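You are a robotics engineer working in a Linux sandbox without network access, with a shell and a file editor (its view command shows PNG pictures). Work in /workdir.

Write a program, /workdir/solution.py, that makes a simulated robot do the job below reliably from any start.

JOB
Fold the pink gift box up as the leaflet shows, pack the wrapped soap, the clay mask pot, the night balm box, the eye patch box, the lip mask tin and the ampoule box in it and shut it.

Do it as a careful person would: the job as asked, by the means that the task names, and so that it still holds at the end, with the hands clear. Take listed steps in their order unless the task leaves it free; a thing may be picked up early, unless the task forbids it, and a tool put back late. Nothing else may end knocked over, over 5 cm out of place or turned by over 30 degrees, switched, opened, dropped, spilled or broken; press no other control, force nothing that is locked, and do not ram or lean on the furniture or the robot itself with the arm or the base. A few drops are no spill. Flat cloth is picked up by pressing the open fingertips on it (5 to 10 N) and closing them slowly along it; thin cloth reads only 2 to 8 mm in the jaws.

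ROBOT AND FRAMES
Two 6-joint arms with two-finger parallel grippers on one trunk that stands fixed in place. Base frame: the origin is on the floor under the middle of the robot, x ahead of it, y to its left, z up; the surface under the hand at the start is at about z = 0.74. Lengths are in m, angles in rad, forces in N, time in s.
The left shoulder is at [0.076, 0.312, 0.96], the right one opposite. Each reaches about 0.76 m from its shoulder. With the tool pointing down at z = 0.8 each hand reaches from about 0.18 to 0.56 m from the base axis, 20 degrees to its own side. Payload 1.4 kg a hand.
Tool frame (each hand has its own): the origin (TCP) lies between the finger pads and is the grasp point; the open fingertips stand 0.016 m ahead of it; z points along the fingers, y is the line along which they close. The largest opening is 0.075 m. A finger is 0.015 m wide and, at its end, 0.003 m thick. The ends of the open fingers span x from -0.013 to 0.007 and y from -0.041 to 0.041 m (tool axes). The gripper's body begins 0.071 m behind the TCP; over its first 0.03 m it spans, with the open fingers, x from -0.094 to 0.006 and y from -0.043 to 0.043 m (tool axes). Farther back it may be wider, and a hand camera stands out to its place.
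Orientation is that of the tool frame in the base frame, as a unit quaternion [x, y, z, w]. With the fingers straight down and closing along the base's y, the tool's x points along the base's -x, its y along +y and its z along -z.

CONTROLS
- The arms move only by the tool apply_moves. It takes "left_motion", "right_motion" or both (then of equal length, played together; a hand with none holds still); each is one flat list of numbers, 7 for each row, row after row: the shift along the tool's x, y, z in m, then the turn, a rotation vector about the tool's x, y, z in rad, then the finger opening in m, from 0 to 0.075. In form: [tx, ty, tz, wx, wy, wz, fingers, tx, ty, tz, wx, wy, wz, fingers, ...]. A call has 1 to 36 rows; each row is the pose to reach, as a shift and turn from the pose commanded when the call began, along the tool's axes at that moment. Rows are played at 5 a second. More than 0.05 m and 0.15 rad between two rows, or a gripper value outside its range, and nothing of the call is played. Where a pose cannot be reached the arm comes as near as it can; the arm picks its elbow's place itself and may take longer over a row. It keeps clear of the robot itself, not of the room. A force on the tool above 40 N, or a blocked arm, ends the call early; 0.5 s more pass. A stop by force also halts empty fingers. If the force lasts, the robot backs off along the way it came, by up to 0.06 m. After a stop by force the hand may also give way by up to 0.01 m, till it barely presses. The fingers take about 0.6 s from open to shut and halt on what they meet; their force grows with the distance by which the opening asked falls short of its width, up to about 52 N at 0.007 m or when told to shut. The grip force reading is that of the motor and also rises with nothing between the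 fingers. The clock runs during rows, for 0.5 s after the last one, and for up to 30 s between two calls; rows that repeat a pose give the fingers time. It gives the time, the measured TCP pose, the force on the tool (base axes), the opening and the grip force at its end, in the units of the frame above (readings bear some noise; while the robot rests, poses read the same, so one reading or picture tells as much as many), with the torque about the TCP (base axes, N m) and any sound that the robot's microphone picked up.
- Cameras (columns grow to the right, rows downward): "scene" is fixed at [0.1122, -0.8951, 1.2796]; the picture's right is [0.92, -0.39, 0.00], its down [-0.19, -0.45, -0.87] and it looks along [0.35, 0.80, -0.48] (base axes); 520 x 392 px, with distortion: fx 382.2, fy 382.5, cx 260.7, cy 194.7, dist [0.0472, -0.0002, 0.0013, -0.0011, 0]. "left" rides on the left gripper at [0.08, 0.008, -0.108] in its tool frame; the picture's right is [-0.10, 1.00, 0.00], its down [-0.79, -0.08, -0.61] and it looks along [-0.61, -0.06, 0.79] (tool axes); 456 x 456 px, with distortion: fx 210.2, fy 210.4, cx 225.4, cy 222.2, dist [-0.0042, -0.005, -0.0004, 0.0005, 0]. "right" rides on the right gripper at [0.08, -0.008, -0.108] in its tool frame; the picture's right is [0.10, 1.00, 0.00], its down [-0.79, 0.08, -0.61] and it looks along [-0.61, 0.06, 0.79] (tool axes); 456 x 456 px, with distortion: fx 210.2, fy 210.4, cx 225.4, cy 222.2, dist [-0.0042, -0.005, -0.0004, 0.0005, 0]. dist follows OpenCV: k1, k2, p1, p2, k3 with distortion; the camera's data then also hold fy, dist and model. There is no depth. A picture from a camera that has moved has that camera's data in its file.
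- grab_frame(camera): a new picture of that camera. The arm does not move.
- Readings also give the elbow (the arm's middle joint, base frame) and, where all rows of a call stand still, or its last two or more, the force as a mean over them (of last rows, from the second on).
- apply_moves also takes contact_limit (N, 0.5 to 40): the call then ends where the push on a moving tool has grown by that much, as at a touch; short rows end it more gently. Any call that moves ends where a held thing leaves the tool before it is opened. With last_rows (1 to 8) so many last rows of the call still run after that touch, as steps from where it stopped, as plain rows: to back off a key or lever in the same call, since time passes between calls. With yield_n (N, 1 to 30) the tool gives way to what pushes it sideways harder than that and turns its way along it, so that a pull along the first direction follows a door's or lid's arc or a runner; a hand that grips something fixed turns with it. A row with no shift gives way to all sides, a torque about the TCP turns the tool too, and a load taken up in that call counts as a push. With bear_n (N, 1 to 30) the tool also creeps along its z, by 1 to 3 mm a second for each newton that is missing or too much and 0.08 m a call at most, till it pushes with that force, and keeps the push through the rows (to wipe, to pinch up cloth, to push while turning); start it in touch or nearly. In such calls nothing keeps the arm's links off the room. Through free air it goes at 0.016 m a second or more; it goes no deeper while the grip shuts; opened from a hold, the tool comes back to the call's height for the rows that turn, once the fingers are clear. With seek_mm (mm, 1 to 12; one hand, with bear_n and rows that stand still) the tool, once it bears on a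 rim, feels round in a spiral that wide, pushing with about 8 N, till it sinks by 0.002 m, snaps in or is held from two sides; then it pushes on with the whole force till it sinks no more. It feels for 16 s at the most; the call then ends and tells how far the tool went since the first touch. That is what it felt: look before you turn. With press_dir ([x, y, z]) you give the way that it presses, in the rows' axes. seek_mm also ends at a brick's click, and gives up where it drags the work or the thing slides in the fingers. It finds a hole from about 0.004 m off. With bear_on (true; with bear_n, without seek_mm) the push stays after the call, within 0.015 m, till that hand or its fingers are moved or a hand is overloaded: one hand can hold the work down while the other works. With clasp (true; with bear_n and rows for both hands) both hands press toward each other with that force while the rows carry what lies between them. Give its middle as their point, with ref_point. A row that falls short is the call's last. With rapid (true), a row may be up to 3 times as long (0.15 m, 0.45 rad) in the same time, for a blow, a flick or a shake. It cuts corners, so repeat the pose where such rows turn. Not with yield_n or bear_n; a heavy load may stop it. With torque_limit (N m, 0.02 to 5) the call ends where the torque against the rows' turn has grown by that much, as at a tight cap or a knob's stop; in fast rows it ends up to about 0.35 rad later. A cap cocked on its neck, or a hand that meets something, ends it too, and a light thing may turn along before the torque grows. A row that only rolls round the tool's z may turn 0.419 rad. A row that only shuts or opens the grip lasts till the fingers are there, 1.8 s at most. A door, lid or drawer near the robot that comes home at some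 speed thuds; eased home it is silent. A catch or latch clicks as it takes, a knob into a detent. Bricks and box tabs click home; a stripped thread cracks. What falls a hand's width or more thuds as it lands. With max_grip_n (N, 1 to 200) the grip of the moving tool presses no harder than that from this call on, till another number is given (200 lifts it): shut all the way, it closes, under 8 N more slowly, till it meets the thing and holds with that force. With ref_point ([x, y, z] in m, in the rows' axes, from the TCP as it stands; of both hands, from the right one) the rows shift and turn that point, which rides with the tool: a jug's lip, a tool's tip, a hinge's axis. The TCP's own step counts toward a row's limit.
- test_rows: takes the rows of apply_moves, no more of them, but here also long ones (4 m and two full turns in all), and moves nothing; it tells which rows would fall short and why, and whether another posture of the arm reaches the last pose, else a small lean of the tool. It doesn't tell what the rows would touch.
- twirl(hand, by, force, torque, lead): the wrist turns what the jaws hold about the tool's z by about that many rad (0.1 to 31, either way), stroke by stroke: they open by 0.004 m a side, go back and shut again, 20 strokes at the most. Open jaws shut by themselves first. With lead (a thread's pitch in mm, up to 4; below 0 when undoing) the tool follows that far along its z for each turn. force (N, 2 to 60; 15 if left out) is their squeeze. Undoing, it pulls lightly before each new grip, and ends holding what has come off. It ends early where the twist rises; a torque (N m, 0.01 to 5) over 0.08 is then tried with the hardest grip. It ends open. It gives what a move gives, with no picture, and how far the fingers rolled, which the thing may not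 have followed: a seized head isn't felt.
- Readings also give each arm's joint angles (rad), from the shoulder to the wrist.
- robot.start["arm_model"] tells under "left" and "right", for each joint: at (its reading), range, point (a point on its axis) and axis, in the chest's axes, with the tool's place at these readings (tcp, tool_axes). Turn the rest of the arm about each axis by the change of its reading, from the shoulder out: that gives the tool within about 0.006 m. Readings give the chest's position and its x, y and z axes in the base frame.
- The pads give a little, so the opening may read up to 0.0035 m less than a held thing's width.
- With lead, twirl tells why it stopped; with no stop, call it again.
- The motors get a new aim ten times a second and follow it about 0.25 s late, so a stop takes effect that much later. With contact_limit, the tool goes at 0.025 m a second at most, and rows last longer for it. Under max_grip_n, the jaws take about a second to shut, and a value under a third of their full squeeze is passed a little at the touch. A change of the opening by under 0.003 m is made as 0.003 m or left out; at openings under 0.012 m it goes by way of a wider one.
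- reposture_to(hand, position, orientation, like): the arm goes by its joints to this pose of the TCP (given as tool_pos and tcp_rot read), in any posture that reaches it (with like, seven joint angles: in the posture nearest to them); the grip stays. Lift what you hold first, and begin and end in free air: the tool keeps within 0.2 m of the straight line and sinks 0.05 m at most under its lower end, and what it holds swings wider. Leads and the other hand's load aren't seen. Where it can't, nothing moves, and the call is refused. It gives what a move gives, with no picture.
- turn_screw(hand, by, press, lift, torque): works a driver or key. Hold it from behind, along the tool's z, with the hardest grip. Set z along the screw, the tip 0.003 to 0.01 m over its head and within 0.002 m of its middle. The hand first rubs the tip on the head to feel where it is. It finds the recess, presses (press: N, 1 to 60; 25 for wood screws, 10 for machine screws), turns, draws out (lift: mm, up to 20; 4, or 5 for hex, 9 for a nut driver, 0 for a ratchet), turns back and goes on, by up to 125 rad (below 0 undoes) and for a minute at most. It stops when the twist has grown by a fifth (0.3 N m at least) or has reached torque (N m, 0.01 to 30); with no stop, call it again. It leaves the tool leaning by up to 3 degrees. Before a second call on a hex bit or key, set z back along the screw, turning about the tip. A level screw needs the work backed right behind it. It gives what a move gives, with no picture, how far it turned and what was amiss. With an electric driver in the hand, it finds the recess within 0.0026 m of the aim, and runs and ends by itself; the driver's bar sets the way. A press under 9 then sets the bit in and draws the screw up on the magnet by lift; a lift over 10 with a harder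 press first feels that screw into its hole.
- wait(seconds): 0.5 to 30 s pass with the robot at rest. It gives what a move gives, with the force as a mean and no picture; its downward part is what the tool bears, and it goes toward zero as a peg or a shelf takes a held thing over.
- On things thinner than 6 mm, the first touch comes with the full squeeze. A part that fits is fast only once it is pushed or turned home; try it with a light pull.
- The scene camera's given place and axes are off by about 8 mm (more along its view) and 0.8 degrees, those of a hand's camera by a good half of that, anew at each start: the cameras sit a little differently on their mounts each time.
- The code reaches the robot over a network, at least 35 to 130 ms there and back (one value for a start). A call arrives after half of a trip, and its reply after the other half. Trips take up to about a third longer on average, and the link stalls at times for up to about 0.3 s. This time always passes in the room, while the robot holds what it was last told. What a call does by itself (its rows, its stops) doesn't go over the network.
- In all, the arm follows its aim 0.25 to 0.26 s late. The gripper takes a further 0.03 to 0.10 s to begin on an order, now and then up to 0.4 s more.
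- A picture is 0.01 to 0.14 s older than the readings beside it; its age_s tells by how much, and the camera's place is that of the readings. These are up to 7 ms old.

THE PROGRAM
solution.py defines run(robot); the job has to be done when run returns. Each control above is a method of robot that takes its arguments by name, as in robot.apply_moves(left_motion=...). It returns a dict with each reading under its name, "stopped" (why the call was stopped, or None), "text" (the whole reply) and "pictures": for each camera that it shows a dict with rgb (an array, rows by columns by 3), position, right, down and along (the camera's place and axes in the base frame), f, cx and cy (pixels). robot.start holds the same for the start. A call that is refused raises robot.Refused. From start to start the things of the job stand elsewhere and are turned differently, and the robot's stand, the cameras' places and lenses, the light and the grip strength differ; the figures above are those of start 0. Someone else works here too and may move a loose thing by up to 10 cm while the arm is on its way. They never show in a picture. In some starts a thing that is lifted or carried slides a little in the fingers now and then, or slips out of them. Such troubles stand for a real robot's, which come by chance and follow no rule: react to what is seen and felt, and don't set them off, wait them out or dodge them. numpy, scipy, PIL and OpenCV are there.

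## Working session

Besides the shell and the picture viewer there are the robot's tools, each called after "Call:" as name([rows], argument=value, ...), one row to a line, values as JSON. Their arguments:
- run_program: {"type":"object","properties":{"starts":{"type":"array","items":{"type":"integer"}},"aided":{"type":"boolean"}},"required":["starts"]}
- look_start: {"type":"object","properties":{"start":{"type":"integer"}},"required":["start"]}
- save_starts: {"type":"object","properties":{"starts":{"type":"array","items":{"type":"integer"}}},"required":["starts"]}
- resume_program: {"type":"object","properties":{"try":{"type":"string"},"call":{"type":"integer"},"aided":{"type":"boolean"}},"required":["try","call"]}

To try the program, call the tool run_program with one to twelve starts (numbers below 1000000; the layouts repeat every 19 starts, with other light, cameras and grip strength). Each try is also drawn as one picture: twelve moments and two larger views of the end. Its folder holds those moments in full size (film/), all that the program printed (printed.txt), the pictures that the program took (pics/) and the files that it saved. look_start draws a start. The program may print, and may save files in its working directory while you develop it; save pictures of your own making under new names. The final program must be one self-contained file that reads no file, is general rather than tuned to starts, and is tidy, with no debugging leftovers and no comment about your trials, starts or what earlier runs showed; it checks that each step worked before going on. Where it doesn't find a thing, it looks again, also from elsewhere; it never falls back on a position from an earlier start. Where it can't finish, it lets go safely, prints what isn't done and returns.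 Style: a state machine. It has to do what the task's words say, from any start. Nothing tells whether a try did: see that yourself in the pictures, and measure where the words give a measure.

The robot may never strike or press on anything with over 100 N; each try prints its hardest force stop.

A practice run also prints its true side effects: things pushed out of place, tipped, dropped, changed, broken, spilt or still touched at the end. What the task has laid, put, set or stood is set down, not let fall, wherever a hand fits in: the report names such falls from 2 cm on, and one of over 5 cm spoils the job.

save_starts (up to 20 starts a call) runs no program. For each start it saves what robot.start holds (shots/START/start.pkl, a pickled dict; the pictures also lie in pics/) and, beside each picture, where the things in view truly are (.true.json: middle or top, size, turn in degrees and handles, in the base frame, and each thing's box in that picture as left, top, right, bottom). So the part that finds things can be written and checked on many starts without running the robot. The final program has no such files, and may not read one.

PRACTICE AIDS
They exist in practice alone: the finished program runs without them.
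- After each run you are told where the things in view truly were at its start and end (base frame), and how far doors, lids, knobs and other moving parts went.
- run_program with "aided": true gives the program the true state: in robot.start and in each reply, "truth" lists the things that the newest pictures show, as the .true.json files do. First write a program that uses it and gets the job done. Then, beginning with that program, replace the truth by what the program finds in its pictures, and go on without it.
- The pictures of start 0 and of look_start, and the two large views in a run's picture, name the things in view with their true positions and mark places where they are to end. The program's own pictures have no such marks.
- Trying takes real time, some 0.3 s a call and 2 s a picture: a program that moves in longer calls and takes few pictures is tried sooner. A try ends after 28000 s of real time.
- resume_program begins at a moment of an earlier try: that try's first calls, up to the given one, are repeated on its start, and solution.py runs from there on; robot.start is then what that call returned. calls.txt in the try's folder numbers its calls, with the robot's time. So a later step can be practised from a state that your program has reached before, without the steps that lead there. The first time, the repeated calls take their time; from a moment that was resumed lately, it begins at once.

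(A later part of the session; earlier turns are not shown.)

```bash
cd /workdir/dev; cat p5_arm.py p5_room.py
```

```text
# ---------------------------------------------------------------- the arms

STIFFNESS = np.array([180.0, 330.0, 160.0, 20.0, 10.0, 10.0])      # of the joints, N m per rad
FLEX = 0.00012                          # m per N that the links give, unseen by the motors
ELBOW_RANGE = (0.6, 2.78)
SLAB = 0.21                             # low down, the hands keep ahead of the robot's base plate
BULK = np.array([[0.08, 0.0, -0.108], [-0.04, 0.05, -0.085], [-0.04, -0.05, -0.085],
                 [-0.09, 0.0, -0.085], [-0.04, 0.0, -0.17]])        # camera, palm and wrist
RADII = np.array([50, 50, 54, 40, 40, 50, 35, 45, 22, 22, 40, 40, 35]) / 1000   # of an arm's balls
LIMBS = ([0, 2], [2, 5], [5, 6, 7], [6, 7, 12], [6, 10, 11])        # the balls that hang together
AROUND = np.array([unit(way) for way in itertools.product((-1, 0, 1), repeat=3) if any(way)])


def arms_apart(first, second):
    """The least gap between one arm's balls at some poses and the other's at some others.
    Axes of the second before that of its poses are kept."""
    between = cdist(second.reshape(-1, 3), first.reshape(-1, 3)) - np.tile(RADII, len(first))
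    return (between.min(1).reshape(second.shape[:-1]) - RADII).min((-2, -1))


def touches(poses, width, points, margin):
    """Whether a hand at any of some poses comes that near to any of some points."""
    poses = np.reshape(poses, (-1, 4, 4))
    x, y, z = np.moveaxis((points - poses[:, None, :3, 3]) @ poses[:, :3, :3], -1, 0)
    back, aside = TIP[2] - z, np.abs(y) - width / 2
    finger = ((back > -margin) & (x < 0.007 + margin) & (x > -0.004 - 0.9 * back - 1.3 * margin)
              & (x > -0.06 - margin) & (aside > -margin)
              & (aside < np.interp(back, [0, 0.03, 0.066], [0.003, 0.006, 0.021]) + margin))
    palm = ((np.abs(back - 0.11) < 0.03 + margin) & (np.abs(x + 0.04) < 0.055 + margin)
            & (np.abs(y) < 0.052 + margin))
    camera = np.hypot(np.hypot(x - np.clip(x, 0, 0.08), y), back - 0.124) < 0.035 + margin
    wrist = (back > 0.11) & (np.hypot(x + 0.035, y) < 0.042 + margin)
    return bool((finger | palm | camera | wrist).any())


class Trouble(Exception):
    """A step can't be done as it was planned."""


class Halt(Trouble):
    """The robot didn't play a move to its end."""


class Slip(Halt):
    """What the fingers held has left them."""


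class Arm:
    """Moves one hand along true tool poses."""

    def __init__(self, rig, hand):
        self.rig, self.hand = rig, hand
        self.kin = Kinematics(rig.robot.start, hand)
        self.aim = self.kin.home            # commanded pose, as the motors see it
        self.width = OPEN                   # commanded opening
        self.goal = self.kin.home           # true pose that was last asked for
        self.trim = np.zeros(3)             # makes up for the joints' friction and sag
        self.mounts = []                    # fits of how the camera sits on the hand

    def get(self, name):
        return self.rig.reading[f"{self.hand}_{name}"]

    def joints(self):
        return np.array(self.get("joint angles"))[Kinematics.JOINTS]

    def read_pose(self):
        return pose(Rotation.from_quat(self.get("tcp_rot")).as_matrix(), self.get("tool_pos"))

    def error(self, q):
        """Twist from the pose that the motors tell to the true one."""
        return self.rig.estimate.arm_error(self.hand, self.kin.jacobian(q))

    def tool(self):
        T = self.read_pose()
        return twisted(T, self.error(self.joints()), T[:3, 3])

    def view(self, picture):
        """A picture of this hand's camera, placed as well as the fingers in it tell."""
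        tool, width = self.read_pose(), self.get("gripper_width")
        if len(self.mounts) < 16:
            self.mounts.append(fit_mount(picture, tool, width))
        best = sorted(self.mounts, key=lambda fit: -fit[1])[:len(self.mounts) // 2 + 1]
        view = View(picture, self.hand)
        seat = inverse(tool) @ view.pose
        view.pose = view.given = tool @ twisted(seat, np.median([twist for twist, _ in best], 0),
                                                seat[:3, 3])
        view.pivot, view.gain = tool[:3, 3], Estimate.arm_gain(self.kin.jacobian(self.joints()))
        hide_fingers(view, tool, width)
        view.hide(carry(tool, [[0.007, y, z] for y in (-0.2, 0.2) for z in (-0.055, -0.13)]), 4)
        return view

    def hide(self, view):
        """Leave the arm out of a picture from elsewhere."""
        hide_fingers(view, self.tool(), self.get("gripper_width"))
        hulls = self.kin.balls(self.tool())[:, None] + 0.9 * RADII[:, None, None] * AROUND
        for limb in LIMBS:
            view.hide(hulls[limb].reshape(-1, 3), 1)

    def reaches(self, poses, spare=0.0):
        """Whether the arm can take a pose, or each of an array of them, with room to spare."""
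        poses, error = np.asarray(poses), self.rig.estimate.mean[ERRORS[self.hand]]
        q = self.kin.solve(poses - pose(p=error[6:]) + np.eye(4)) - error[:6]
        low, high = self.kin.range.T
        bulk = poses[..., :3, :3] @ BULK.T + poses[..., :3, 3:]
        clear = (bulk[..., 0, :] > SLAB + spare) | (bulk[..., 2, :] > TABLE + 0.17)
        if self.rig.room:
            clear &= self.rig.room.spares(bulk.swapaxes(-1, -2))
        return ((np.minimum(q - low, high - q).min(-1) > 0.08 + 5 * spare) & clear.all(-1)
                & (q[..., 2] > ELBOW_RANGE[0] + 16 * spare) & (q[..., 2] < ELBOW_RANGE[1] - 6 * spare)
                & (bulk[..., 2, :].min(-1) > TABLE + 0.035) & (poses[..., 0, 3] > SLAB - 0.03))

    def effort(self, poses):
        """How far the joints have to go to each pose."""
        return np.abs((self.kin.solve(poses) - self.joints()) * [2, 2, 2, 1, 1, 0.5]).sum(-1)

    def pressing(self, T, point, force):
        """The pose to ask for so that the tool stands at T while a force acts on it at a point."""
        q = self.kin.solve(T)
        give = self.kin.jacobian(q).T @ np.r_[force, np.cross(point - T[:3, 3], force)] / STIFFNESS
        return self.kin.forward(q - give) @ inverse(self.kin.forward(q)) @ T

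    def touch(self, T, force=7.0):
        """Come down to about a pose, till the fingers stand on what is there."""
        self.move(shifted(T, 0.011 * UP), step=0.022, hold=1)
        self.settle()
        free = self.get("force")[2]
        for depth in np.arange(-0.001, 0.012, 0.002):
            self.move(shifted(T, -depth * UP), step=0.006)
            if self.get("force")[2] - free > force:
                break

    def feel(self, point, height):
        """A point of the hand stands on something that high: learn from it how the arm is off."""
        T, gain = self.tool(), Estimate.arm_gain(self.kin.jacobian(self.joints()))
        point = carry(T, point)
        miss = height - point[2] - FLEX * (self.get("force")[2] - 2)
        if abs(miss) < 0.008:
            slopes = gain[2] + np.cross(point - T[:3, 3], UP) @ gain[3:]
            self.rig.estimate.learn(self.hand, slopes, miss, 0.001)
            self.goal = self.tool() @ inverse(T) @ self.goal

    def bear(self, T, point, force):
        """Come down to about a pose, and press with that force on a point under the fingers."""
        self.touch(T, 5.0)
        sunk = (self.tool()[2, 3] - T[2, 3]) * UP
        self.move(self.pressing(shifted(T, sunk), point + sunk, force * UP), step=0.005, hold=1)
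        for _ in range(3):
            if self.keep(None, force):
                break
            self.move(hold=1)

    def keep(self, T, force):
        """While pressing down, trim the aim towards that force and towards the place of a pose.
        It tells whether the force was right already."""
        softness = (self.kin.jacobian(self.joints())[2] ** 2 / STIFFNESS).sum() + FLEX
        missing = force + 2 - self.get("force")[2]          # the joints' friction reads as 2 N
        self.trim = self.trim - UP * np.clip(0.4 * missing * softness, -0.003, 0.003)
        if T is not None:
            miss = (T[:3, 3] - self.tool()[:3, 3]) * [1, 1, 0]
            self.trim = self.trim + np.clip(0.7 * miss, -0.008, 0.008)
        return abs(missing) < 4.5

    def move(self, *path, width=None, step=0.04, turn_step=0.13, hold=0, **options):
        """Go through poses, each given alone or with a finger opening."""
        self.width = self.width if width is None else width
        rows = []
        before, opening = self.aim, self.width
        for item in path or [self.goal]:
            self.goal, self.width = item if isinstance(item, tuple) else (item, self.width)
            after = self.motor_pose(self.goal)
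            count = max(1, math.ceil(max(np.array(apart(before, after)) / [step, turn_step])))
            rows += [(blend(before, after, t), opening + t * (self.width - opening))
                     for t in np.arange(1, count + 1) / count]
            before, opening = after, self.width
        rows += rows[-1:] * hold
        for first in range(0, len(rows), 36):
            self.play(rows[first:first + 36], options)

    def motor_pose(self, T):
        return twisted(T, np.r_[self.trim, 0, 0, 0] - self.error(self.kin.solve(T)), T[:3, 3])

    def motion(self, rows):
        back, flat = inverse(self.aim), []
        for T, width in rows:
            D = back @ T
            flat += [*D[:3, 3], *rot_log(D[:3, :3]), min(max(width, 0.0), OPEN)]
        return {self.hand + "_motion": [float(x) for x in flat]}

    def play(self, rows, options):
        self.rig.call("apply_moves", **self.motion(rows), **options)
        self.aim = rows[-1][0]
        stopped = self.rig.reading["stopped"]
        if stopped or "out of reach" in self.rig.reading["text"]:
            for arm in self.rig.arms.values() if stopped else [self]:
                arm.resume()
            kind = Slip if "left the tool" in (stopped or "") else Halt
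            raise kind(f"the {self.hand} hand was stopped: {stopped or 'out of reach'}")

    def resume(self):
        """After a stop the command is where the hand has got to."""
        self.aim, self.goal, self.trim = self.read_pose(), self.tool(), np.zeros(3)

    def settle(self, within=0.0015):
        """In free air, take out what the tool is off its goal."""
        for _ in range(2):
            miss = self.goal[:3, 3] - self.tool()[:3, 3]
            if np.linalg.norm(miss) > 0.02:
                goal = self.goal
                self.resume()
                self.move(goal, hold=1)
            elif np.linalg.norm(miss) > within:
                self.trim = self.trim + 0.8 * miss
                self.move(hold=1)

    def route(self, T, since=None):
        """The way to a pose by the joints, no lower than its lower end where that can be."""
        since = self.goal if since is None else since
        start, end = self.kin.solve([since, T])
        lowest, path = min(since[2, 3], T[2, 3]), []
        for t in np.linspace(0, 1, int(np.abs(end - start).max() / 0.11) + 2)[1:]:
            between = self.kin.forward(start + t * (end - start))
            raised = shifted(between, UP * max(0.0, lowest - between[2, 3]))
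            path.append(raised if self.reaches(raised) else between)
        return path

    def travel(self, T, width=None):
        self.trim = np.zeros(3)
        self.move(*self.route(T), width=width, step=0.048, turn_step=0.145, hold=1)
        for _ in range(2):
            if apart(self.tool(), T)[0] > 0.015:
                self.move(hold=3)

    @property
    def berth(self):
        """Where the hand waits, over its own base."""
        side = np.sign(self.kin.base[1])
        return tool_at([0.26, 0.38 * side, TABLE + 0.2], axes(-UP, [-1.0, 0.0, 0.0]))

    def lift_off(self):
        """Stop pressing down, without dragging what is under the fingers."""
        here = self.tool()
        self.trim = np.zeros(3)
        self.move(shifted(here, 0.003 * UP), shifted(here, 0.015 * UP), step=0.008)

    def lifted(self, T, height):
        """A pose straight over another, or over it and in where the arm is too short, with the tip
        at least that high."""
        way = max(TABLE + height - carry(T, TIP)[2], 0.0) * UP
        inward = unit((self.kin.base - T[:3, 3]) * [1, 1, 0])
        poses = [shifted(T, way + k * inward) for k in np.arange(0, 0.1, 0.01)]
        good = self.reaches(poses)
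        return poses[int(np.argmax(good))] if way.any() and good.any() else T

    def rise(self, height):
        T = self.lifted(self.goal, height)
        if T is not self.goal:
            self.move(T)

    @property
    def other(self):
        return self.rig.right if self is self.rig.left else self.rig.left

    def gap(self, poses):
        """How near the arm comes to the other one at some poses."""
        return arms_apart(self.kin.balls(poses), self.other.kin.balls([self.other.goal]))

    def free_to(self, T):
        """Whether the hand can rise and go to a pose without coming near the other arm."""
        over = self.lifted(self.goal, 0.1)
        return self.gap([over] + self.route(T, over)) > min(0.012, self.gap([self.goal]) - 0.002)

    def back_out(self):
        """Take a short step that the robot allows: up, back along the fingers, and away from the
        other arm."""
        low = carry(self.goal, TIP)[2] < TABLE + 0.1
        wanted = unit(1.5 * UP - self.goal[:3, 2] if low else (self.berth - self.goal)[:3, 3] + 0.01 * UP)
        ways = np.vstack([wanted, AROUND[AROUND[:, 2] > -0.1 * (not low) - 0.01]])
        poses = np.array([shifted(self.goal, 0.035 * way) for way in ways])
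        merit = ways @ wanted + self.reaches(poses) + [40 * min(self.gap([T]), 0.02) for T in poses]
        for T in poses[np.argsort(-merit)]:
            rows = self.motion([(self.motor_pose(T), self.width)])
            if "fall short" not in self.rig.call("test_rows", **rows)["text"]:
                return self.move(T, step=0.02)


# ---------------------------------------------------------------- the table

CELL = 0.005
PAPER = np.array([-0.08, 0.22])         # tint of the leaflet against that of the table
GRID = np.stack(np.meshgrid(np.arange(0.0, 1.0, CELL), np.arange(-1.0, 0.7, CELL), [TABLE],
                            indexing="ij"), -1)[:, :, 0]


def cells(points):
    return ((np.asarray(points)[..., :2] - GRID[0, 0, :2]) / CELL).round().astype(np.int32)


def opened(mask, size):
    return cv2.morphologyEx(mask.astype(np.uint8), cv2.MORPH_OPEN, np.ones((size, size), np.uint8))


def closed(mask, size):
    return cv2.morphologyEx(mask.astype(np.uint8), cv2.MORPH_CLOSE, np.ones((size, size), np.uint8))


def largest(mask):
    """The largest connected part of a mask."""
    count, labels, stats, _ = cv2.connectedComponentsWithStats(mask.astype(np.uint8))
    return labels == (1 + np.argmax(stats[1:, cv2.CC_STAT_AREA]) if count > 1 else -1)


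def hull(mask):
    filled = np.zeros(mask.shape, np.uint8)
    if mask.any():
        cv2.fillConvexPoly(filled, cv2.convexHull(cv2.findNonZero(mask.astype(np.uint8))), 1)
    return filled > 0


def distances(mask):
    """For each cell of the table's map, how far it is from the nearest cell outside a mask."""
    return cv2.distanceTransform(mask.astype(np.uint8), cv2.DIST_L2, 5) * CELL


class Room:
    """A map of where the table bears the box, and of what is in its way."""

    def __init__(self, view, box):
        """From a picture of the whole table, whose colour is that round the box."""
        pixels, card = view.project(GRID), np.zeros(GRID.shape[:2], np.uint8)
        for polygon in np.split(cells(box.corners())[:, ::-1], CORNER_SPLITS):
            cv2.fillConvexPoly(card, polygon, 1)
        tint, light = view.read(view.tint, pixels), view.read(view.light, pixels)
        off = distances(card == 0)
        ring = (off > 0.015) & (off < 0.1) & (light > 2) & (GRID[..., 0] > box.x - 0.05)
        odd = np.linalg.norm(tint - np.median(tint[ring], 0), axis=-1)
        dark = np.median(light[ring]) - light
        wood = opened((odd < 0.08) & (dark < 0.6), 5)
        labels = cv2.connectedComponents(wood | (off < 0.025))[1]
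        wood &= labels == labels[tuple(cells([box.x, box.y]))]
        self.inside = distances(hull(wood)) - CELL
        things = opened((odd > 0.15) & (off > 0.015) & (self.inside > 0.02), 3)
        self.clear = distances((closed(things, 9) == 0) & (GRID[..., 0] > SLAB - 0.055))
        paper = np.linalg.norm(tint - np.median(tint[ring], 0) - PAPER, axis=-1) < 0.13
        paper = hull(largest(closed(opened(paper & (dark < 0.5) & (self.inside > 0), 2), 3)))
        foot = np.where(paper, GRID[..., 0], np.inf).min(0)
        self.leaflet = distances(~paper | (foot > foot.min() + 0.07))

    @staticmethod
    def at(field, points):
        """The value of a map under each of some points."""
        where = np.clip(cells(points), 0, np.array(field.shape) - 1)
        return field[where[..., 0], where[..., 1]]

    def least(self, field, T, points):
        """The least value of a map under some points, for each of some motions."""
        where = T[:, :2, :3] @ np.asarray(points).T + T[:, :2, 3:]
        return self.at(field, where.swapaxes(1, 2)).min(1)

    def spares(self, points):
        """Whether the middles of a hand's parts keep clear of the leaflet, which leans back."""
        return self.at(self.leaflet, points) + 0.3 * np.minimum(points[..., 2] - TABLE, 0.1) > 0.06

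    def bears(self, T, points, spare):
        return self.least(self.inside, T, points) > spare if len(points) else True

    def spots(self, points):
        """Poses on the table for putting a small thing down, clear of some more points."""
        free = GRID[::4, ::4][(np.minimum(self.inside, self.clear - 0.015) > 0.045)[::4, ::4]]
        free = free[np.linalg.norm(free[:, None, :2] - points[::3, :2], axis=-1).min(1) > 0.07]
        return places(free[:, :1], free[:, 1:2], np.radians(np.arange(0, 360, 20))).reshape(
            -1, 4, 4) @ pose(p=TABLE * UP)

    def leeway(self, model, T):
        """How far the box stays from other things, for each of some places of it."""
        corners = model.corners()
        return self.least(self.clear, T, np.vstack([corners, (corners + np.roll(corners, 1, 0)) / 2]))

    def passable(self, model, now, shifts):
        """Which shifts of x, y and yaw keep the box on the table and clear of other things."""
        good = np.ones(len(shifts), bool)
        for measure, least in ((lambda T: self.least(self.inside, T, [[0, 0, 0], [0, -0.1, 0]]), 0.05),
                               (lambda T: self.leeway(model, T), 0.014)):
            least = min(least, measure(places(*now)[None])[0])
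            for t in (1.0, 0.66, 0.33):
                good[good] = measure(places(*(now + t * shifts[good]).T)) >= least
        return good
```

```bash
cd /workdir/dev; cat p6_rig.py p9z_job.py
```

```text
# ---------------------------------------------------------------- looking and making room

SPOTS = (("lid", -0.2), ("floor", -0.04), ("floor", 0.04), ("front", 0.1), ("inner", 0.165))
TIPS = ((0, 0), (18, 0), (34, 0), (-20, 0), (0, 18), (0, -18), (0, 34), (0, -34), (25, 25), (25, -25))
GAZE = np.array([0.024, 0.0, 0.156])    # middle of what a hand's camera sees best, tool frame


def heading(degrees):
    return np.array([math.cos(math.radians(degrees)), math.sin(math.radians(degrees)), 0.0])


def upright(degrees, tip_forward=0.0, tip_aside=0.0):
    """Fingers down with the camera side towards a heading, or tipped away from the camera,
    or to its side."""
    return axes(-UP, heading(degrees)) @ rot_exp(np.radians([tip_aside, -tip_forward, 0.0]))


def places(x, y, yaw):
    """Motions on the table, as an array of poses."""
    x, y, yaw = np.broadcast_arrays(x, y, yaw)
    T = np.tile(np.eye(4), x.shape + (1, 1))
    T[..., 0, 0], T[..., 0, 1], T[..., 0, 3] = np.cos(yaw), -np.sin(yaw), x
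    T[..., 1, 0], T[..., 1, 1], T[..., 1, 3] = np.sin(yaw), np.cos(yaw), y
    return T


class Way:
    """A way of doing a step: the arm, its farthest poses for the box at the origin, what speaks
    against it, and whatever else the step needs."""
    elbow = 0.0                         # how far the elbow has to be bent at the first pose
    point = None                        # where it presses the box on the table
    own = beside = slice(None)          # the poses of its own and of the other arm that meet

    def __init__(self, arm, poses, cost=0.0, **details):
        self.arm, self.poses, self.cost = arm, np.array(poses), cost
        self.__dict__.update(details)

    def reached(self, T, spare):
        """For each of some places of the box, whether the arm reaches all of the poses."""
        good = self.arm.kin.solve(T @ self.poses[0])[:, 2] > self.elbow + 8 * spare
        if self.point is not None:
            good &= self.arm.rig.room.bears(T, [self.point], 0.02 + self.width / 2)
        for target in self.poses:
            good[good] = self.arm.reaches(T[good] @ target, spare)
        return good

    def price(self, T):
        return self.cost + 0.3 * self.arm.effort(T @ self.poses[0])


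class Rig:
    """The robot with its newest reading, and what it knows of the box and the table."""

    def __init__(self, robot):
        self.robot, self.reading, self.heard = robot, dict(robot.start), ""
        self.estimate, self.room = Estimate(), None
        self.unseen = None                  # the arm and the stroke whose outcome isn't seen yet
        self.tries, self.dice = collections.Counter(), np.random.default_rng(0)
        self.arms = {hand: Arm(self, hand) for hand in HANDS}
        self.left, self.right = self.arms.values()

    def call(self, name, **arguments):
        reply = getattr(self.robot, name)(**arguments)
        self.reading, self.heard = self.reading | reply, self.heard + (reply.get("heard") or "")
        return reply

    def picture(self, camera):
        return self.call("grab_frame", camera=camera)["pictures"][camera]

    @property
    def box(self):
        return self.estimate.box

    @property
    def place(self):
        """Motion from the box at the origin to where it stands."""
        return places(*self.estimate.mean[:3])

    @property
    def model(self):
        """The box as it is folded now, at the origin."""
        return self.box.moved(0, 0, 0)

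    def view(self, camera):
        picture = self.picture(camera)
        view = View(picture) if camera == "scene" else self.arms[camera].view(picture)
        view.correct(view.gain @ self.estimate.mean[ERRORS[camera]])
        for hand in set(HANDS) - {camera}:
            self.arms[hand].hide(view)
        return view

    def face(self, arm, point, avoid=None):
        """Bring a hand's camera over a point, or as near to that as it gets."""
        inward = unit((arm.kin.base - point) * [1, 1, 0])
        ways = [(degrees, tip, back) for degrees in range(0, 360, 15) for tip in (0, 15, 30)
                for back in (0, 0.05, 0.1, 0.15, -0.05)]
        poses = np.array([tool_at(point + back * inward, upright(degrees, tip), GAZE)
                          for degrees, tip, back in ways])
        cost = arm.effort(poses) + [0.02 * tip + 20 * abs(back) for _, tip, back in ways]
        if avoid is not None:
            cost += 5 * np.maximum(poses[:, :3, 0] @ avoid[:3, 0], 0)
        self.reach(arm, poses[np.argmin(cost + 100 * ~arm.reaches(poses))])

    def look(self, arm, at=(0.0, 0.0), groups=()):
        """Look at the box from over a point of it, and from elsewhere if that doesn't do."""
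        self.estimate.loosen(0.01, *CREASES)
        if abs(arm.other.goal[1, 3] - self.box.y) < 0.3:
            self.park(arm.other)
        for attempt in range(4):
            self.face(arm, carry(self.box.frame(), [*at, 0.0]), arm.goal if attempt else None)
            views = [self.view(arm.hand), self.view("scene")]
            if attempt > 1:
                self.estimate.find(views[1])
            if self.estimate.update_widely(views, groups):
                return
            self.estimate.disturb(0.02)
        raise Trouble("the box isn't seen as expected")

    def glance(self, arm):
        """From where a hand is about to work, make sure of where the box stands."""
        before = self.place
        self.estimate.disturb(0.004)
        seen = self.estimate.update([self.view(arm.hand), self.view("scene")])
        shift, angle = apart(before, self.place)
        if not seen or shift > 0.02 or angle > 0.15:
            raise Trouble("the box isn't where it was")

    def review(self):
        """See what the last stroke has done."""
        if self.unseen:
            arm, stroke = self.unseen
            self.estimate.disturb(0.008)
            self.estimate.loosen(0.07, *[name for name in CREASES if any(
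                self.estimate.angle(crease) > 5 for crease in lineage(name)[:-1])])
            self.look(arm, stroke.watched, stroke.outcomes)
            self.unseen = None

    def holds(self, spots=SPOTS, later=(), width=0.0):
        """The ways to press on the box with the fingertips, where it lies on the table, clear
        of its panels as they are now and as they will be folded later."""
        model, found = self.model, []
        rims, frames = np.vstack([model.folded(f).rims() for f in ({}, *later)]), model.frames()
        tips = [tip for tip in TIPS if not (width and tip[1])]
        for (name, v), u in itertools.product(spots, (0.0, -0.05, 0.05)):
            if carry(frames[name], [u, v, 0.0])[2] > TABLE + 0.006:
                continue
            point = np.array([u, v, TABLE + CARD])
            for degrees, tip in itertools.product(range(0, 360, 20), tips):
                T = tool_at(point, upright(degrees, *tip))
                if not touches([shifted(T, k * UP) for k in (0, 0.02, 0.04)], width, rims, 0.009):
                    asked = shifted(T, -0.04 * T[:3, 2] * [1, 1, 0])    # as the wrist gives way
                    found += [Way(arm, [T, shifted(T, 0.08 * UP), asked], point=point, width=width,
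                                  cost=0.06 * math.hypot(*tip) + 10 * abs(u), own=slice(0, 3, 2))
                              for arm in self.arms.values()]
        return found

    def team(self, ways, helps, T, spare, limit):
        """For a place of the box, the best of some ways of doing a step and the best of each group
        of ways for the other hand to help, if less than a limit speaks against the whole."""
        best, helpers = None, {}
        for way in sorted(ways, key=lambda way: way.cost):
            price, team, other = way.price(T), [way], way.arm.other
            for n, group in enumerate(helps):
                if price >= limit:
                    break
                if (other, n) not in helpers:
                    poses = T @ np.array([each.poses for each in group])
                    good = (np.array([each.arm is other for each in group])
                            & (self.room.at(self.room.inside, poses[:, 0, :3, 3]) > 0.025 + spare))
                    good[good] = other.reaches(poses[good], spare).all(1)
                    helpers[other, n] = ([*itertools.compress(group, good)],
                                         other.kin.balls(poses[good, group[0].own]))
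                group, balls = helpers[other, n]
                if not group:
                    price = np.inf
                    break
                gaps = arms_apart(way.arm.kin.balls(T @ way.poses[group[0].beside]), balls)
                costs = np.where(gaps > 0.006 + spare / 2, 250 * np.maximum(0.03 - gaps, 0)
                                 + [each.cost for each in group], np.inf)
                price, team = price + costs.min(), team + [group[int(np.argmin(costs))]]
            if price < limit:
                limit, best = price, team
        return limit, best

    def choose(self, ways, helps, footing, goals, fares, spare, limit=np.inf):
        """Of some places of the box, in the order of what it costs to get there, the best one for
        a step: what speaks against it, the place, and the ways to work there."""
        T, best = places(*goals.T), (limit, None, None)
        able = (np.array([way.reached(T, spare) for way in ways]) & self.room.bears(T, footing, spare)
                & (self.room.leeway(self.model, T) > 0.008 + spare))
        found = 0
        for k in np.flatnonzero(able.any(0))[:400]:
            if fares[k] + 2 > best[0] or found > 60:
                break
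            price, team = self.team([*itertools.compress(ways, able[:, k])], helps, T[k], spare,
                                    best[0] - fares[k])
            best = (price + fares[k], goals[k], team) if team else best
            found += best[0] < np.inf
        return best

    def station(self, ways, helps=(), footing=(), unrest=0.0):
        """See to it that the box stands where one of some ways of doing a step is in reach,
        together with one way of each group of helps, and with the points of footing over the
        table; unrest speaks against its present place. It gives the best ways, or None."""
        for _ in range(5 if ways and all(helps) else 0):
            now = self.estimate.mean[:3].copy()
            price, _, team = min((self.choose(ways, helps, footing, now[None], [unrest + fare], spare)
                                  for spare, fare in ((0.008, 0), (0.0, 3))), key=lambda best: best[0])
            for spare, step in ((0.016, 0.03), (0.008, 0.02), (0.003, 0.013)):
                shifts = np.array(np.meshgrid(*[step * scale * np.arange(-count, count + 1) for
                                                scale, count in ((1, 9), (1.5, 8), (8, 5))]))
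                shifts = shifts.reshape(3, -1).T
                fares = 3 + 15 * np.linalg.norm(shifts * [1, 1, 0.2], axis=1)
                order = np.argsort(fares)[1:]
                order = order[fares[order] + 2 < price]
                order = order[self.room.passable(self.model, now, shifts[order])]
                goal = self.choose(ways, helps, footing, now + shifts[order], fares[order], spare,
                                   price)[1]
                if goal is not None:
                    break
            if goal is None:
                return team
            self.slide(goal)
            unrest = 0.0
        return None

    def fly(self, arm, T, width=OPEN, height=0.1):
        """Bring a hand to a pose in free air, as high as it takes to pass over the box."""
        rims = self.box.rims()
        for height in np.arange(height, 0.24, 0.04):
            since, over = arm.lifted(arm.goal, height), arm.lifted(T, height)
            if not touches(arm.route(over, since)[1:-1] or [over], OPEN, rims, 0.015):
                break
        arm.rise(height)
        arm.travel(over, width)
        if over is not T:
            arm.move(T)

    def park(self, arm):
        """Bring a hand to where it waits, and the other one too if that is in its way."""
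        if arm.free_to(arm.berth):
            self.fly(arm, arm.berth)
        else:
            self.withdraw()

    def withdraw(self):
        """Bring both hands to where they wait, from wherever they are."""
        for arm in [self.left, self.right] * 8:
            if apart(arm.goal, arm.berth)[0] > 0.001:
                with contextlib.suppress(Halt):
                    if carry(arm.goal, TIP)[2] > TABLE + 0.08 and arm.free_to(arm.berth):
                        self.fly(arm, arm.berth)
                        continue
                with contextlib.suppress(Halt):
                    arm.back_out()

    def clear_for(self, arm, poses):
        """Take the other hand out of the way of one that is to go to some poses."""
        over = [arm.lifted(T, 0.1) for T in (arm.goal, poses[0])]
        if arm.gap(over + arm.route(poses[0]) + list(poses)) < 0.025:
            self.park(arm.other)

    def reach(self, arm, T, width=OPEN):
        """Bring a hand to a pose over the box."""
        self.clear_for(arm, [T])
        self.fly(arm, T, width, 0.07)

    def join(self, arm, T, width):
        """Bring a hand to a pose over the box, round the other one, which holds the box."""
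        arm.rise(0.1)
        enough = min(0.015, arm.gap([T]) - 0.002, arm.gap([arm.goal]) - 0.002)
        away = unit((arm.kin.base - arm.other.kin.base) + (T - arm.other.goal)[:3, 3] * [3, 3, 0])
        shifts = [far * turn(UP, angle) @ away + up * UP for far in (0.06, 0.12, 0.18)
                  for up in (0.02, 0.08) for angle in (0.0, 0.8, -0.8)]
        detours = [[]] + [[shifted(T, way)] for way in shifts] + [
            [shifted(arm.goal, way), shifted(T, way)] for way in shifts] + [[arm.berth]]
        for stops in detours:
            legs = zip([*stops, T], [arm.goal, *stops])
            if all(arm.reaches(end) and arm.gap(arm.route(end, since)) > enough
                   for end, since in legs):
                break
        for stop in (*stops, T):
            arm.travel(stop, width)

    def pin(self, hold, force=12.0):
        """Press the box on the table, or take it by a side."""
        arm, (T, over) = hold.arm, self.place @ hold.poses[:2]
        if hold.point is None:
            self.reach(arm, over, 0.04)
            arm.move(T, step=0.02, hold=1)
            arm.settle(0.003)
            arm.move(width=0, hold=2, max_grip_n=20)
        else:
            self.reach(arm, over, hold.width)
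            arm.bear(T, carry(self.place, hold.point), force)
            if T[2, 2] < -0.99:
                arm.feel(TIP, TABLE + CARD)

    def unpin(self, hold):
        if hold.point is None:
            hold.arm.move(width=0.04, hold=1, max_grip_n=200)
        else:
            hold.arm.lift_off()
        over = shifted(hold.arm.goal, 0.065 * UP)
        if hold.arm.gap([over]) > 0.008:
            hold.arm.move(over)
        else:
            self.withdraw()

    def let_go(self):
        """After a mishap, open both hands a little and bring them back to where they wait."""
        for arm in self.arms.values():
            arm.resume()
            with contextlib.suppress(Halt):
                arm.move(width=min(arm.get("gripper_width") + 0.02, OPEN), hold=2, max_grip_n=200)
        self.withdraw()

    def handles(self, later=()):
        """The ways to take the box by a side that stands, clear of its other panels as they are
        now and as they will be folded later."""
        model, found = self.model, []
        for name in ("near", "far"):
            angle = math.degrees(model.folds[name])
            own = [panel for panel in PANELS if name in lineage(panel)]
            rims = np.vstack([model.folded(folds).rims(*own) for folds in ({}, *later)])
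            for side, pitch, along in itertools.product(
                    (1, -1) if angle > 70 else (), (0, 18, -18, 35, -35), (0.0, 0.025, -0.025)):
                crease = Crease(model, name, along)
                T = tool_at(crease.at(crease.length - 0.02, angle), crease.grip(angle, side, pitch))
                poses = [T, shifted(T, 0.07 * UP)]
                if (not touches(poses, 0.04, rims, 0.009)
                        and along * (T[:3, 0] @ crease.axis) > -0.001):
                    found += [Way(arm, poses, 0.03 * abs(pitch) + 10 * abs(along))
                              for arm in self.arms.values()]
        return found

    def slide(self, goal):
        """Move the box on the table, as far towards a goal as one hand gets."""
        now = self.estimate.mean[:3].copy()
        stops = np.linspace(now, goal, int(np.linalg.norm((goal - now) * [1, 1, 0.2]) / 0.012) + 2)
        path, handles = places(*stops.T), self.handles()
        ways = handles or self.holds([("floor", 0.0), ("lid", -0.17)], width=OPEN)
        counts = [np.cumprod(way.reached(path, 0.0)).sum() for way in ways]
        count, way = max(zip(counts, ways), key=lambda item: (item[0], -item[1].price(path[0])))
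        if count < 2:
            raise Trouble("the box is out of reach")
        self.clear_for(way.arm, path[[0, count // 2, count - 1]] @ way.poses[1])
        (self.haul if handles else self.drag)(way, path[:count])
        self.estimate.mean[:3] = stops[count - 1]
        self.estimate.disturb(0.015)
        self.look(way.arm)

    def haul(self, handle, path):
        """Move the box by a side."""
        self.pin(handle)
        handle.arm.move(*path @ shifted(handle.poses[0], 0.002 * UP), hold=1)
        handle.arm.settle(0.003)
        self.unpin(handle)

    def drag(self, hold, path):
        """Move the box with the open fingertips pressed on it."""
        arm, point, T = hold.arm, hold.point, hold.poses[0]
        self.pin(hold, 13.0)
        way = carry(path[-1], point) - carry(path[0], point)
        friction = -4 * way / (np.linalg.norm(way) + 0.01)
        for part in np.array_split(path, len(path) // 8 + 1):
            arm.move(*[arm.pressing(P @ T, carry(P, point), 13 * UP + friction) for P in part])
            arm.keep(part[-1] @ T, 13)
        for _ in range(3):
            if apart(path[-1] @ T, arm.tool())[0] > 0.006:
                arm.move(hold=1)
                arm.keep(path[-1] @ T, 13)
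        arm.lift_off()


# ---------------------------------------------------------------- the job

SIDES = ("near", "far")
EARS = [f"{side} {end} ear" for end in ("front", "back") for side in SIDES]


class Job:
    """The state machine. Each state judges by what was last seen whether its part is done. If it
    is, it names the next state; if not, it makes one stroke, whose outcome is looked at."""

    STATES = (("find the box", "survey", 4),        # its part, its method, its turns at most
              ("raise the sides", "sides", 30),
              ("fold the ears in", "ears", 24),
              ("fold the front wall over", "front_wall", 30),
              ("fold the lid's wings and flap", "lid_tabs", 40),
              ("raise the back wall", "back_wall", 5),
              ("pack the goods", "pack", 45),
              ("shut the lid", "shut", 6))

    def __init__(self, robot):
        self.rig = Rig(robot)
        self.packer = Packer(self.rig)
        self.waiting, self.turns = list(self.STATES), 0

    def run(self):
        while self.waiting and self.turns <= self.waiting[0][2]:
            self.take_turn()
        self.rig.let_go()
        left = ", ".join(part for part, _, _ in self.waiting)
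        print(f"Not done: {left}." if left else "The box is packed and shut.")

    def take_turn(self):
        part, state, _ = self.waiting[0]
        try:
            self.rig.review()
            if getattr(self, state)():
                self.waiting, self.turns = self.waiting[1:], 0
                return
        except Trouble as trouble:
            print(f"{part}: {trouble}")
            self.rig.let_go()
        self.turns += 1

    def angle(self, name):
        return raised(self.rig.box, name)

    @staticmethod
    def need(made):
        if not made:
            raise Trouble("there is no room for the next stroke")

    def survey(self):
        rig = self.rig
        for hand in HANDS:                  # the fingers show how each camera sits
            rig.view(hand)
        view = rig.view("scene")
        if not rig.estimate.find(view):
            raise Trouble("the box isn't in sight")
        rig.estimate.update([view])
        rig.look(rig.right)
        view.correct(rig.estimate.mean[ERRORS["scene"]])
        rig.room = Room(view, rig.box)
        rig.look(rig.left, (0.0, 0.12))
        return True

    def sides(self):
        for name in SIDES:
            if self.angle(name) < 78:
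                return self.need(scoop_side(self.rig, name) if self.angle(name) > 11
                                 else claw_up(self.rig, name))
        return True

    def ears(self):
        for name in EARS:
            if self.angle(name) < 68:
                return self.need(fork_ear(self.rig, name))
            if "back" in name and self.angle(name) < 87:
                return self.need(squeeze_ear(self.rig, name))
        return True

    def front_wall(self):
        wall, bend = self.angle("front"), self.angle("inner")
        if wall > 80 and bend > 165:
            return True
        return self.need(tuck_front(self.rig) if wall > 20 and bend > 50
                         else lift_front(self.rig) if bend > 70
                         else scoop_inner(self.rig) if bend > 11
                         else claw_up(self.rig, "inner"))

    def lid_tabs(self):
        for name, least, lasts in (("near wing", 87, (136, 126, 116)),
                                   ("far wing", 87, (136, 126, 116)), ("flap", 35, (96,))):
            angle = self.angle(name)
            if angle < least:
                return self.need(clamp_down(self.rig, name) if angle > 55
                                 else angle > 14 and swing_up(self.rig, name, *lasts)
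                                 or claw_up(self.rig, name))
        return True

    def back_wall(self):
        return self.angle("back") + self.angle("lid") > 12 or self.need(hoist_back(self.rig))

    def pack(self):
        return self.packer.step()

    def shut(self):
        return self.angle("back") + self.angle("lid") > 172 or self.need(shut_lid(self.rig))


def run(robot):
    Job(robot).run()
```

```bash
cd /workdir/dev; cat p7_fold.py
```

```text
# ---------------------------------------------------------------- strokes

PAD = 0.003                             # thickness of a fingertip
SQUEEZE = 10.0                          # N with which it holds the edge
PRESS = 19.0                            # N with which the claw stands on the card


def raised(box, name):
    """The angle at which a panel's edge stands over its crease."""
    return math.degrees(box.folds[name] + (box.folds["top"] if name == "inner" else 0))


def edge_crease(box, name, between_ears):
    """A panel's crease, at the place where a hand takes its edge."""
    return Crease(box, name, between_ears if name == "inner"
                  else -0.015 * PANELS[name].axis[1] * ("wing" in name))


def kinds_of(leans, pitches):
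    """Ways to hold a hand at a crease and what speaks against them: its side, lean and pitch."""
    return {(side, lean, pitch): 0.2 * abs(lean - leans[0]) + 0.1 * abs(pitch)
            for side in (1, -1) for lean in leans for pitch in pitches}


class Stroke:
    """A hand's work on the box. hover gives the pose and the opening from which it begins, poses
    its farthest poses, and play does it. Afterwards the box is looked at from over the watched
    point, where each group of outcomes lists the ways that some creases may stand."""
    footing = [(0.0, 0.0, 0.0)]         # points that have to be over the table
    elbow = 0.0

    def expect(self, name, low, high):
        """The stroke leaves a crease between two angles."""
        panel = PANELS[name]
        self.watched = panel.hinge[:2] * [0.33, 0.85]
        self.outcomes = [choices(3.0, **{name: (low, high)})]


def perform(rig, plan, kinds, pins=None, aids=None, arms=None):
    """Make the best of some kinds of a stroke that plan gives for a box and a kind. Meanwhile the
    other hand holds the box down by one of the pins, and helps by one of the aids, if any are
    given. It tells whether there was room for that."""
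    strokes = {kind: plan(rig.model, *kind) for kind in kinds}
    ways = [Way(arm, stroke.poses(), kinds[kind], kind=kind, elbow=stroke.elbow)
            for kind, stroke in strokes.items() for arm in arms or rig.arms.values()]
    groups, stroke = [group for group in (pins, aids) if group is not None], strokes[ways[0].kind]
    deed = (type(stroke).__name__, *stroke.outcomes[0][0])
    unrest = max(rig.tries[deed] - 1, 0)
    for way in itertools.chain(ways, *groups):          # what keeps failing is tried in other ways
        way.cost += min(2 * unrest, 8) * rig.dice.random()
    team = rig.station(ways, groups, stroke.footing, 1.5 * unrest)
    rig.tries[deed] += 2                                # a stroke that breaks off counts double
    if not team:
        return False
    way, *helps = team
    arm, stroke = way.arm, plan(rig.box, *way.kind)
    rig.unseen = arm, stroke
    if pins:
        rig.pin(helps[0], 15.0)
        rig.join(arm, *stroke.hover())
    else:
        rig.clear_for(arm, rig.place @ way.poses)
        rig.reach(arm, *stroke.hover())
    rig.glance(arm)
    plan(rig.box, *way.kind).play(arm, *helps[1 if pins else 0:])
    if pins:
        rig.unpin(helps[0])
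    rig.tries[deed] -= 1
    return True


class Claw(Stroke):
    """The hand as a claw for a panel that lies flat: one fingertip stands on the card inside the
    crease, and the other takes the panel's edge by friction and brings it up as the hand rolls."""

    def __init__(self, box, name, side, pitch, roll, elbow):
        self.crease = edge_crease(box, name, side * (0.025 + 0.001 * pitch))
        self.side, self.pitch, self.roll, self.elbow = side, pitch, roll, elbow
        self.inset, self.flat = OPEN - self.crease.length - 0.009, raised(box, name) < 5
        self.footing = [self.crease.at(-0.03, 0), self.crease.at(self.crease.length + 0.015, 0)]
        self.rims = box.rims(*[panel for panel in PANELS if {name, panel} <= {*lineage(panel)}
                               or panel in lineage(name)])
        self.expect(name, 0, raised(box, name) + 40)

    def sole(self, width, share):
        """A point between the inner fingertip (share 0) and the outer one (1), tool frame."""
        return np.array([0.0015 - 0.0055 * np.sign(self.pitch),
                         self.side * (width / 2 + PAD) * (1 - 2 * share), 0.016])

    def pose(self, roll, width=OPEN, share=0.0, place=None):
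        if place is None:
            place = self.crease.at(-self.inset - PAD, 0)
        return tool_at(place, self.crease.grip(90 + roll, self.side, self.pitch),
                       self.sole(width, share))

    def hover(self):
        return shifted(self.pose(0), 0.07 * UP), OPEN

    def poses(self):
        return [self.pose(0), self.hover()[0], self.pose(self.roll, 0.06)]

    def fits(self, roll):
        """Whether the hand keeps clear of the other panels."""
        return not touches([self.pose(0), self.pose(roll, 0.06)], 0.07, self.rims, 0.005)

    def press(self, arm, rolls, share, opening=None, force=PRESS, **options):
        """Roll about the point that the hand stands on, wherever that has got to."""
        now = arm.get("gripper_width")
        place = carry(arm.tool(), self.sole(now, share))
        arm.move(*[arm.pressing(self.pose(roll, opening or now, share, place), place, force * UP)
                   for roll in rolls], turn_step=0.149, **options)
        arm.keep(None, force)

    def bite(self, arm):
        """Close till the fingers stall on the edge."""
        for over in (-0.002, -0.006, -0.01):
            arm.move(width=self.inset + self.crease.length + over, hold=2, max_grip_n=25)
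            if arm.get("grip_force") > 9:
                break

    def play(self, arm):
        last = max(r for r in range(self.roll, 49)
                   if r == self.roll or self.fits(r) and arm.reaches(self.pose(r, 0.06)))
        inward = unit((arm.kin.base - self.crease.point) * [1, 1, 0])
        roll = (-1.0 if self.flat else 1.7) + inward @ self.crease.out      # the arm gives way
        arm.touch(self.pose(roll))
        arm.trim = np.zeros(3)
        self.press(arm, [roll], 0.4 * self.flat)
        arm.feel(self.sole(OPEN, 0), TABLE + CARD)
        self.bite(arm)
        with contextlib.suppress(Slip):
            self.press(arm, [roll + 6], 0, width=self.crease.length - 0.002, max_grip_n=SQUEEZE)
            self.press(arm, np.linspace(roll + 6, last, 7)[1:], 0)
        down = arm.tool()[:3, 2]
        roll = math.degrees(math.atan2(down @ self.crease.out, -down[2]))
        arm.width = arm.get("gripper_width")
        self.press(arm, [roll], 0, OPEN, 8, width=OPEN, max_grip_n=200)
        arm.trim, place = np.zeros(3), carry(arm.tool(), self.sole(OPEN, 0))
        arm.move(self.pose(roll, place=place + 0.012 * UP), self.pose(0, place=place + 0.08 * UP),
                 step=0.02)


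def claw_up(rig, name):
    """Bring a flat panel's edge off the table, with as long a roll as there is room for."""
    return perform(rig, lambda box, *kind: Claw(box, name, *kind),
                   {(side, pitch, roll, elbow): cost + (pitch < 0) + 6 * (side < 0)
                    for roll, elbow, cost in ((40, 1.15, 0), (31, 1.05, 3), (26, 0.85, 9))
                    for pitch in (8, -8) for side in (1, -1)
                    if Claw(rig.model, name, side, pitch, roll, elbow).fits(roll) or roll < 30},
                   arms=[rig.right])


class Pinch(Stroke):
    """The hand holds a panel by its faces, over its edge, and swings it about the crease."""
    LIFT = 0.005                        # the crease is held a little off the table

    def __init__(self, box, name, side, pitch, last):
        self.crease, self.angle = edge_crease(box, name, 0.0), raised(box, name)
        self.side, self.pitch, self.last = side, pitch, last
        self.first = float(np.clip(52 + self.angle, 55, max(self.angle, 80)))
        edge = self.crease.at(self.crease.length, self.angle)
        room = (edge[2] - TABLE - 0.003) / self.crease.way(self.first)[2]
        self.depth = min(room - 0.006 * abs(math.sin(math.radians(pitch))), 0.02)
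        self.footing = [self.crease.at(-0.02, 0)]
        self.expect(name, 0, 100)

    def pose(self, angle, lift=0.0, aside=0.0):
        """With the panel's edge between the fingers, at an angle of the panel."""
        R = self.crease.grip(max(angle, self.first), self.side, self.pitch)
        edge = self.crease.at(self.crease.length, angle) + lift * UP
        return tool_at(edge - self.depth * self.crease.way(max(angle, self.first))
                       + aside * R[:, 1] * self.side, R)

    def approach(self):
        """Over the edge and round it, with the outer finger just clear of it."""
        T = self.pose(self.angle, aside=0.008)
        ends = carry(T, [[x, y, TIP[2]] for x in (-0.004, 0.007) for y in (-0.025, 0.025)])
        T = shifted(T, UP * max(TABLE + 0.003 - ends[:, 2].min(), 0.0))
        return [shifted(T, 0.075 * UP), shifted(T, 0.015 * UP - 0.012 * T[:3, 2]), T]

    def hover(self):
        return self.approach()[0], 0.044

    def poses(self):
        return self.approach() + [self.pose(a, self.LIFT)
                                  for a in np.linspace(self.first, self.last, 5)]

    def play(self, arm):
        _, near, T = self.approach()
        arm.move(near, hold=1)
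        arm.settle()
        arm.move(T, step=0.01)
        arm.move((self.pose(self.angle), 0.012), step=0.004)
        arm.move(width=0, hold=2, max_grip_n=12)
        angles = np.linspace(self.angle, self.last, int(abs(self.last - self.angle) / 8) + 2)
        arm.move(*[self.pose(a, self.LIFT * min(k / 3, 1)) for k, a in enumerate(angles)][1:],
                 hold=2, max_grip_n=35)
        rest = max(0.53 * self.last + 3, self.first)
        arm.move(*[self.pose(a, 0.5 * self.LIFT) for a in np.linspace(self.last, rest, 8)[1:]])
        arm.move(width=0.04, hold=1, max_grip_n=200)
        arm.move(shifted(arm.goal, 0.04 * self.crease.way(rest)))


def swing_up(rig, name, *lasts):
    """Pinch a panel whose edge is off the table and fold it to the first of some angles that
    there is room for."""
    return perform(rig, lambda box, *kind: Pinch(box, name, *kind),
                   {(side, pitch, last): 0.2 * abs(pitch) + 5 * k for k, last in enumerate(lasts)
                    for side in (1, -1) for pitch in (0, 15, -15, 28, -28)}, arms=[rig.right])


class Clamp(Stroke):
    """One fingertip stands on the card behind a panel that is up, and the other one lays the
    panel down flat towards it."""
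    RADIUS = 0.03                       # of the place where the outer fingertip pushes

    def __init__(self, box, name, side, pitch):
        self.crease, self.side, self.pitch = edge_crease(box, name, 0.0), side, pitch
        self.inset = self.crease.length + 0.007
        self.place = self.crease.at(-self.inset - PAD, 0)
        self.footing = [self.place]
        self.expect(name, 20, 110)

    def pose(self, roll, width, place):
        sole = [0.0015 - 0.0055 * np.sign(self.pitch), self.side * (width / 2 + PAD), TIP[2]]
        return tool_at(place, self.crease.grip(90 + roll, self.side, self.pitch), sole), width

    def at(self, angle, place):
        """With the outer fingertip on the panel at an angle of it."""
        out, up, _ = self.RADIUS * heading(angle) + [self.inset, 0, 0]
        return self.pose(math.degrees(math.atan2(up, out)), math.hypot(out, up), place)

    def poses(self):
        T = self.pose(7, OPEN, self.place)[0]
        return [shifted(T, 0.014 * self.crease.out + z * UP) for z in (0.08, 0.011)] + [T] + [
            self.at(angle, self.place)[0] for angle in (90, 125, 180)]

    def hover(self):
        return self.poses()[0], OPEN

    def play(self, arm):
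        over, beside, T = self.poses()[:3]
        arm.move(beside, step=0.025)
        arm.bear(T, self.place, 10.0)
        place = self.place + (arm.tool()[2, 3] - T[2, 3]) * UP
        rows = [self.pose(20, OPEN, place)] + [self.at(a, place) for a in range(60, 186, 8)]
        path = [(arm.pressing(T, place, 10 * UP), width) for T, width in rows]
        with contextlib.suppress(Slip):
            arm.move(*path, hold=4, max_grip_n=200)
        arm.move(*path[::-1])
        arm.lift_off()
        arm.move(over)


def clamp_down(rig, name):
    return perform(rig, lambda box, *kind: Clamp(box, name, *kind),
                   {(side, pitch): 0.1 * abs(pitch) for side in (1, -1)
                    for pitch in (0, 12, -12, 24, -24)}, arms=[rig.right])


class Scoop(Stroke):
    """The pad of one open finger takes a panel's edge, which is off the table, and carries it round
    the crease; past the upright, the fingertip presses the panel down."""

    def __init__(self, box, name, side, lean, pitch):
        self.crease = edge_crease(box, name, side * (0.012 + 0.0005 * pitch))
        self.side, self.axes = side, self.crease.grip(90 - lean, side, pitch)
        self.first, self.last = raised(box, name), 168 if name == "inner" else 172
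        self.depth = min(self.crease.at(self.crease.length, self.first)[2] - TABLE - 0.004, 0.012)
        self.expect(name, 0, 110)
        self.outcomes += [choices(5.0, **{ear: (-25, 10)}) for ear, panel in PANELS.items()
                          if panel.parent == name and abs(box.folds[ear]) < 0.5]

    def pose(self, angle, push=0.0):
        crease = self.crease
        depth = np.interp(angle, [self.first, max(70, self.first + 1)], [self.depth, 0.012])
        return tool_at(crease.at(crease.length, angle) - depth * crease.way(max(angle, 90))
                       - push * crease.out, self.axes, [0.0015, -self.side * OPEN / 2, TIP[2]])

    def approach(self):
        return [shifted(self.pose(self.first, -0.012), z * UP) for z in (0.075, 0.006, 0.0)]

    def hover(self):
        return self.approach()[0], OPEN

    def path(self, last):
        angles = np.linspace(self.first, last, int((last - self.first) / 7) + 2)
        pushes = np.interp(angles, [30, 60, 120, 160], [0.014, 0.008, 0.006, 0.0])
        return list(map(self.pose, angles, pushes))

    def retreat(self, last):
        """Let the panel come back to where it stays."""
        return [*map(self.pose, np.linspace(last, 88, 9)[1:]), self.pose(88, -0.006),
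                shifted(self.pose(88, -0.006), 0.05 * UP)]

    def poses(self):
        return self.approach()[::2] + self.path(self.last)[::-5] + self.retreat(self.last)[-1:]

    def play(self, arm):
        _, near, down = self.approach()
        arm.move(near, step=0.025, hold=1)
        arm.settle()
        arm.move(down, self.path(150)[0], step=0.01, hold=1)
        arm.move(*self.path(150))
        for angle in np.linspace(150, self.last, 6)[1:]:
            arm.move(self.pose(angle))
            if arm.get("force")[2] > 20:
                break
        arm.move(hold=6)
        arm.move(*self.retreat(angle))


def scoop_side(rig, name):
    return perform(rig, lambda box, *kind: Scoop(box, name, *kind), kinds_of((15, 7), (0, 15, -15)),
                   rig.holds(later=[{name: math.radians(a)} for a in (90, 125, 172)]))
```

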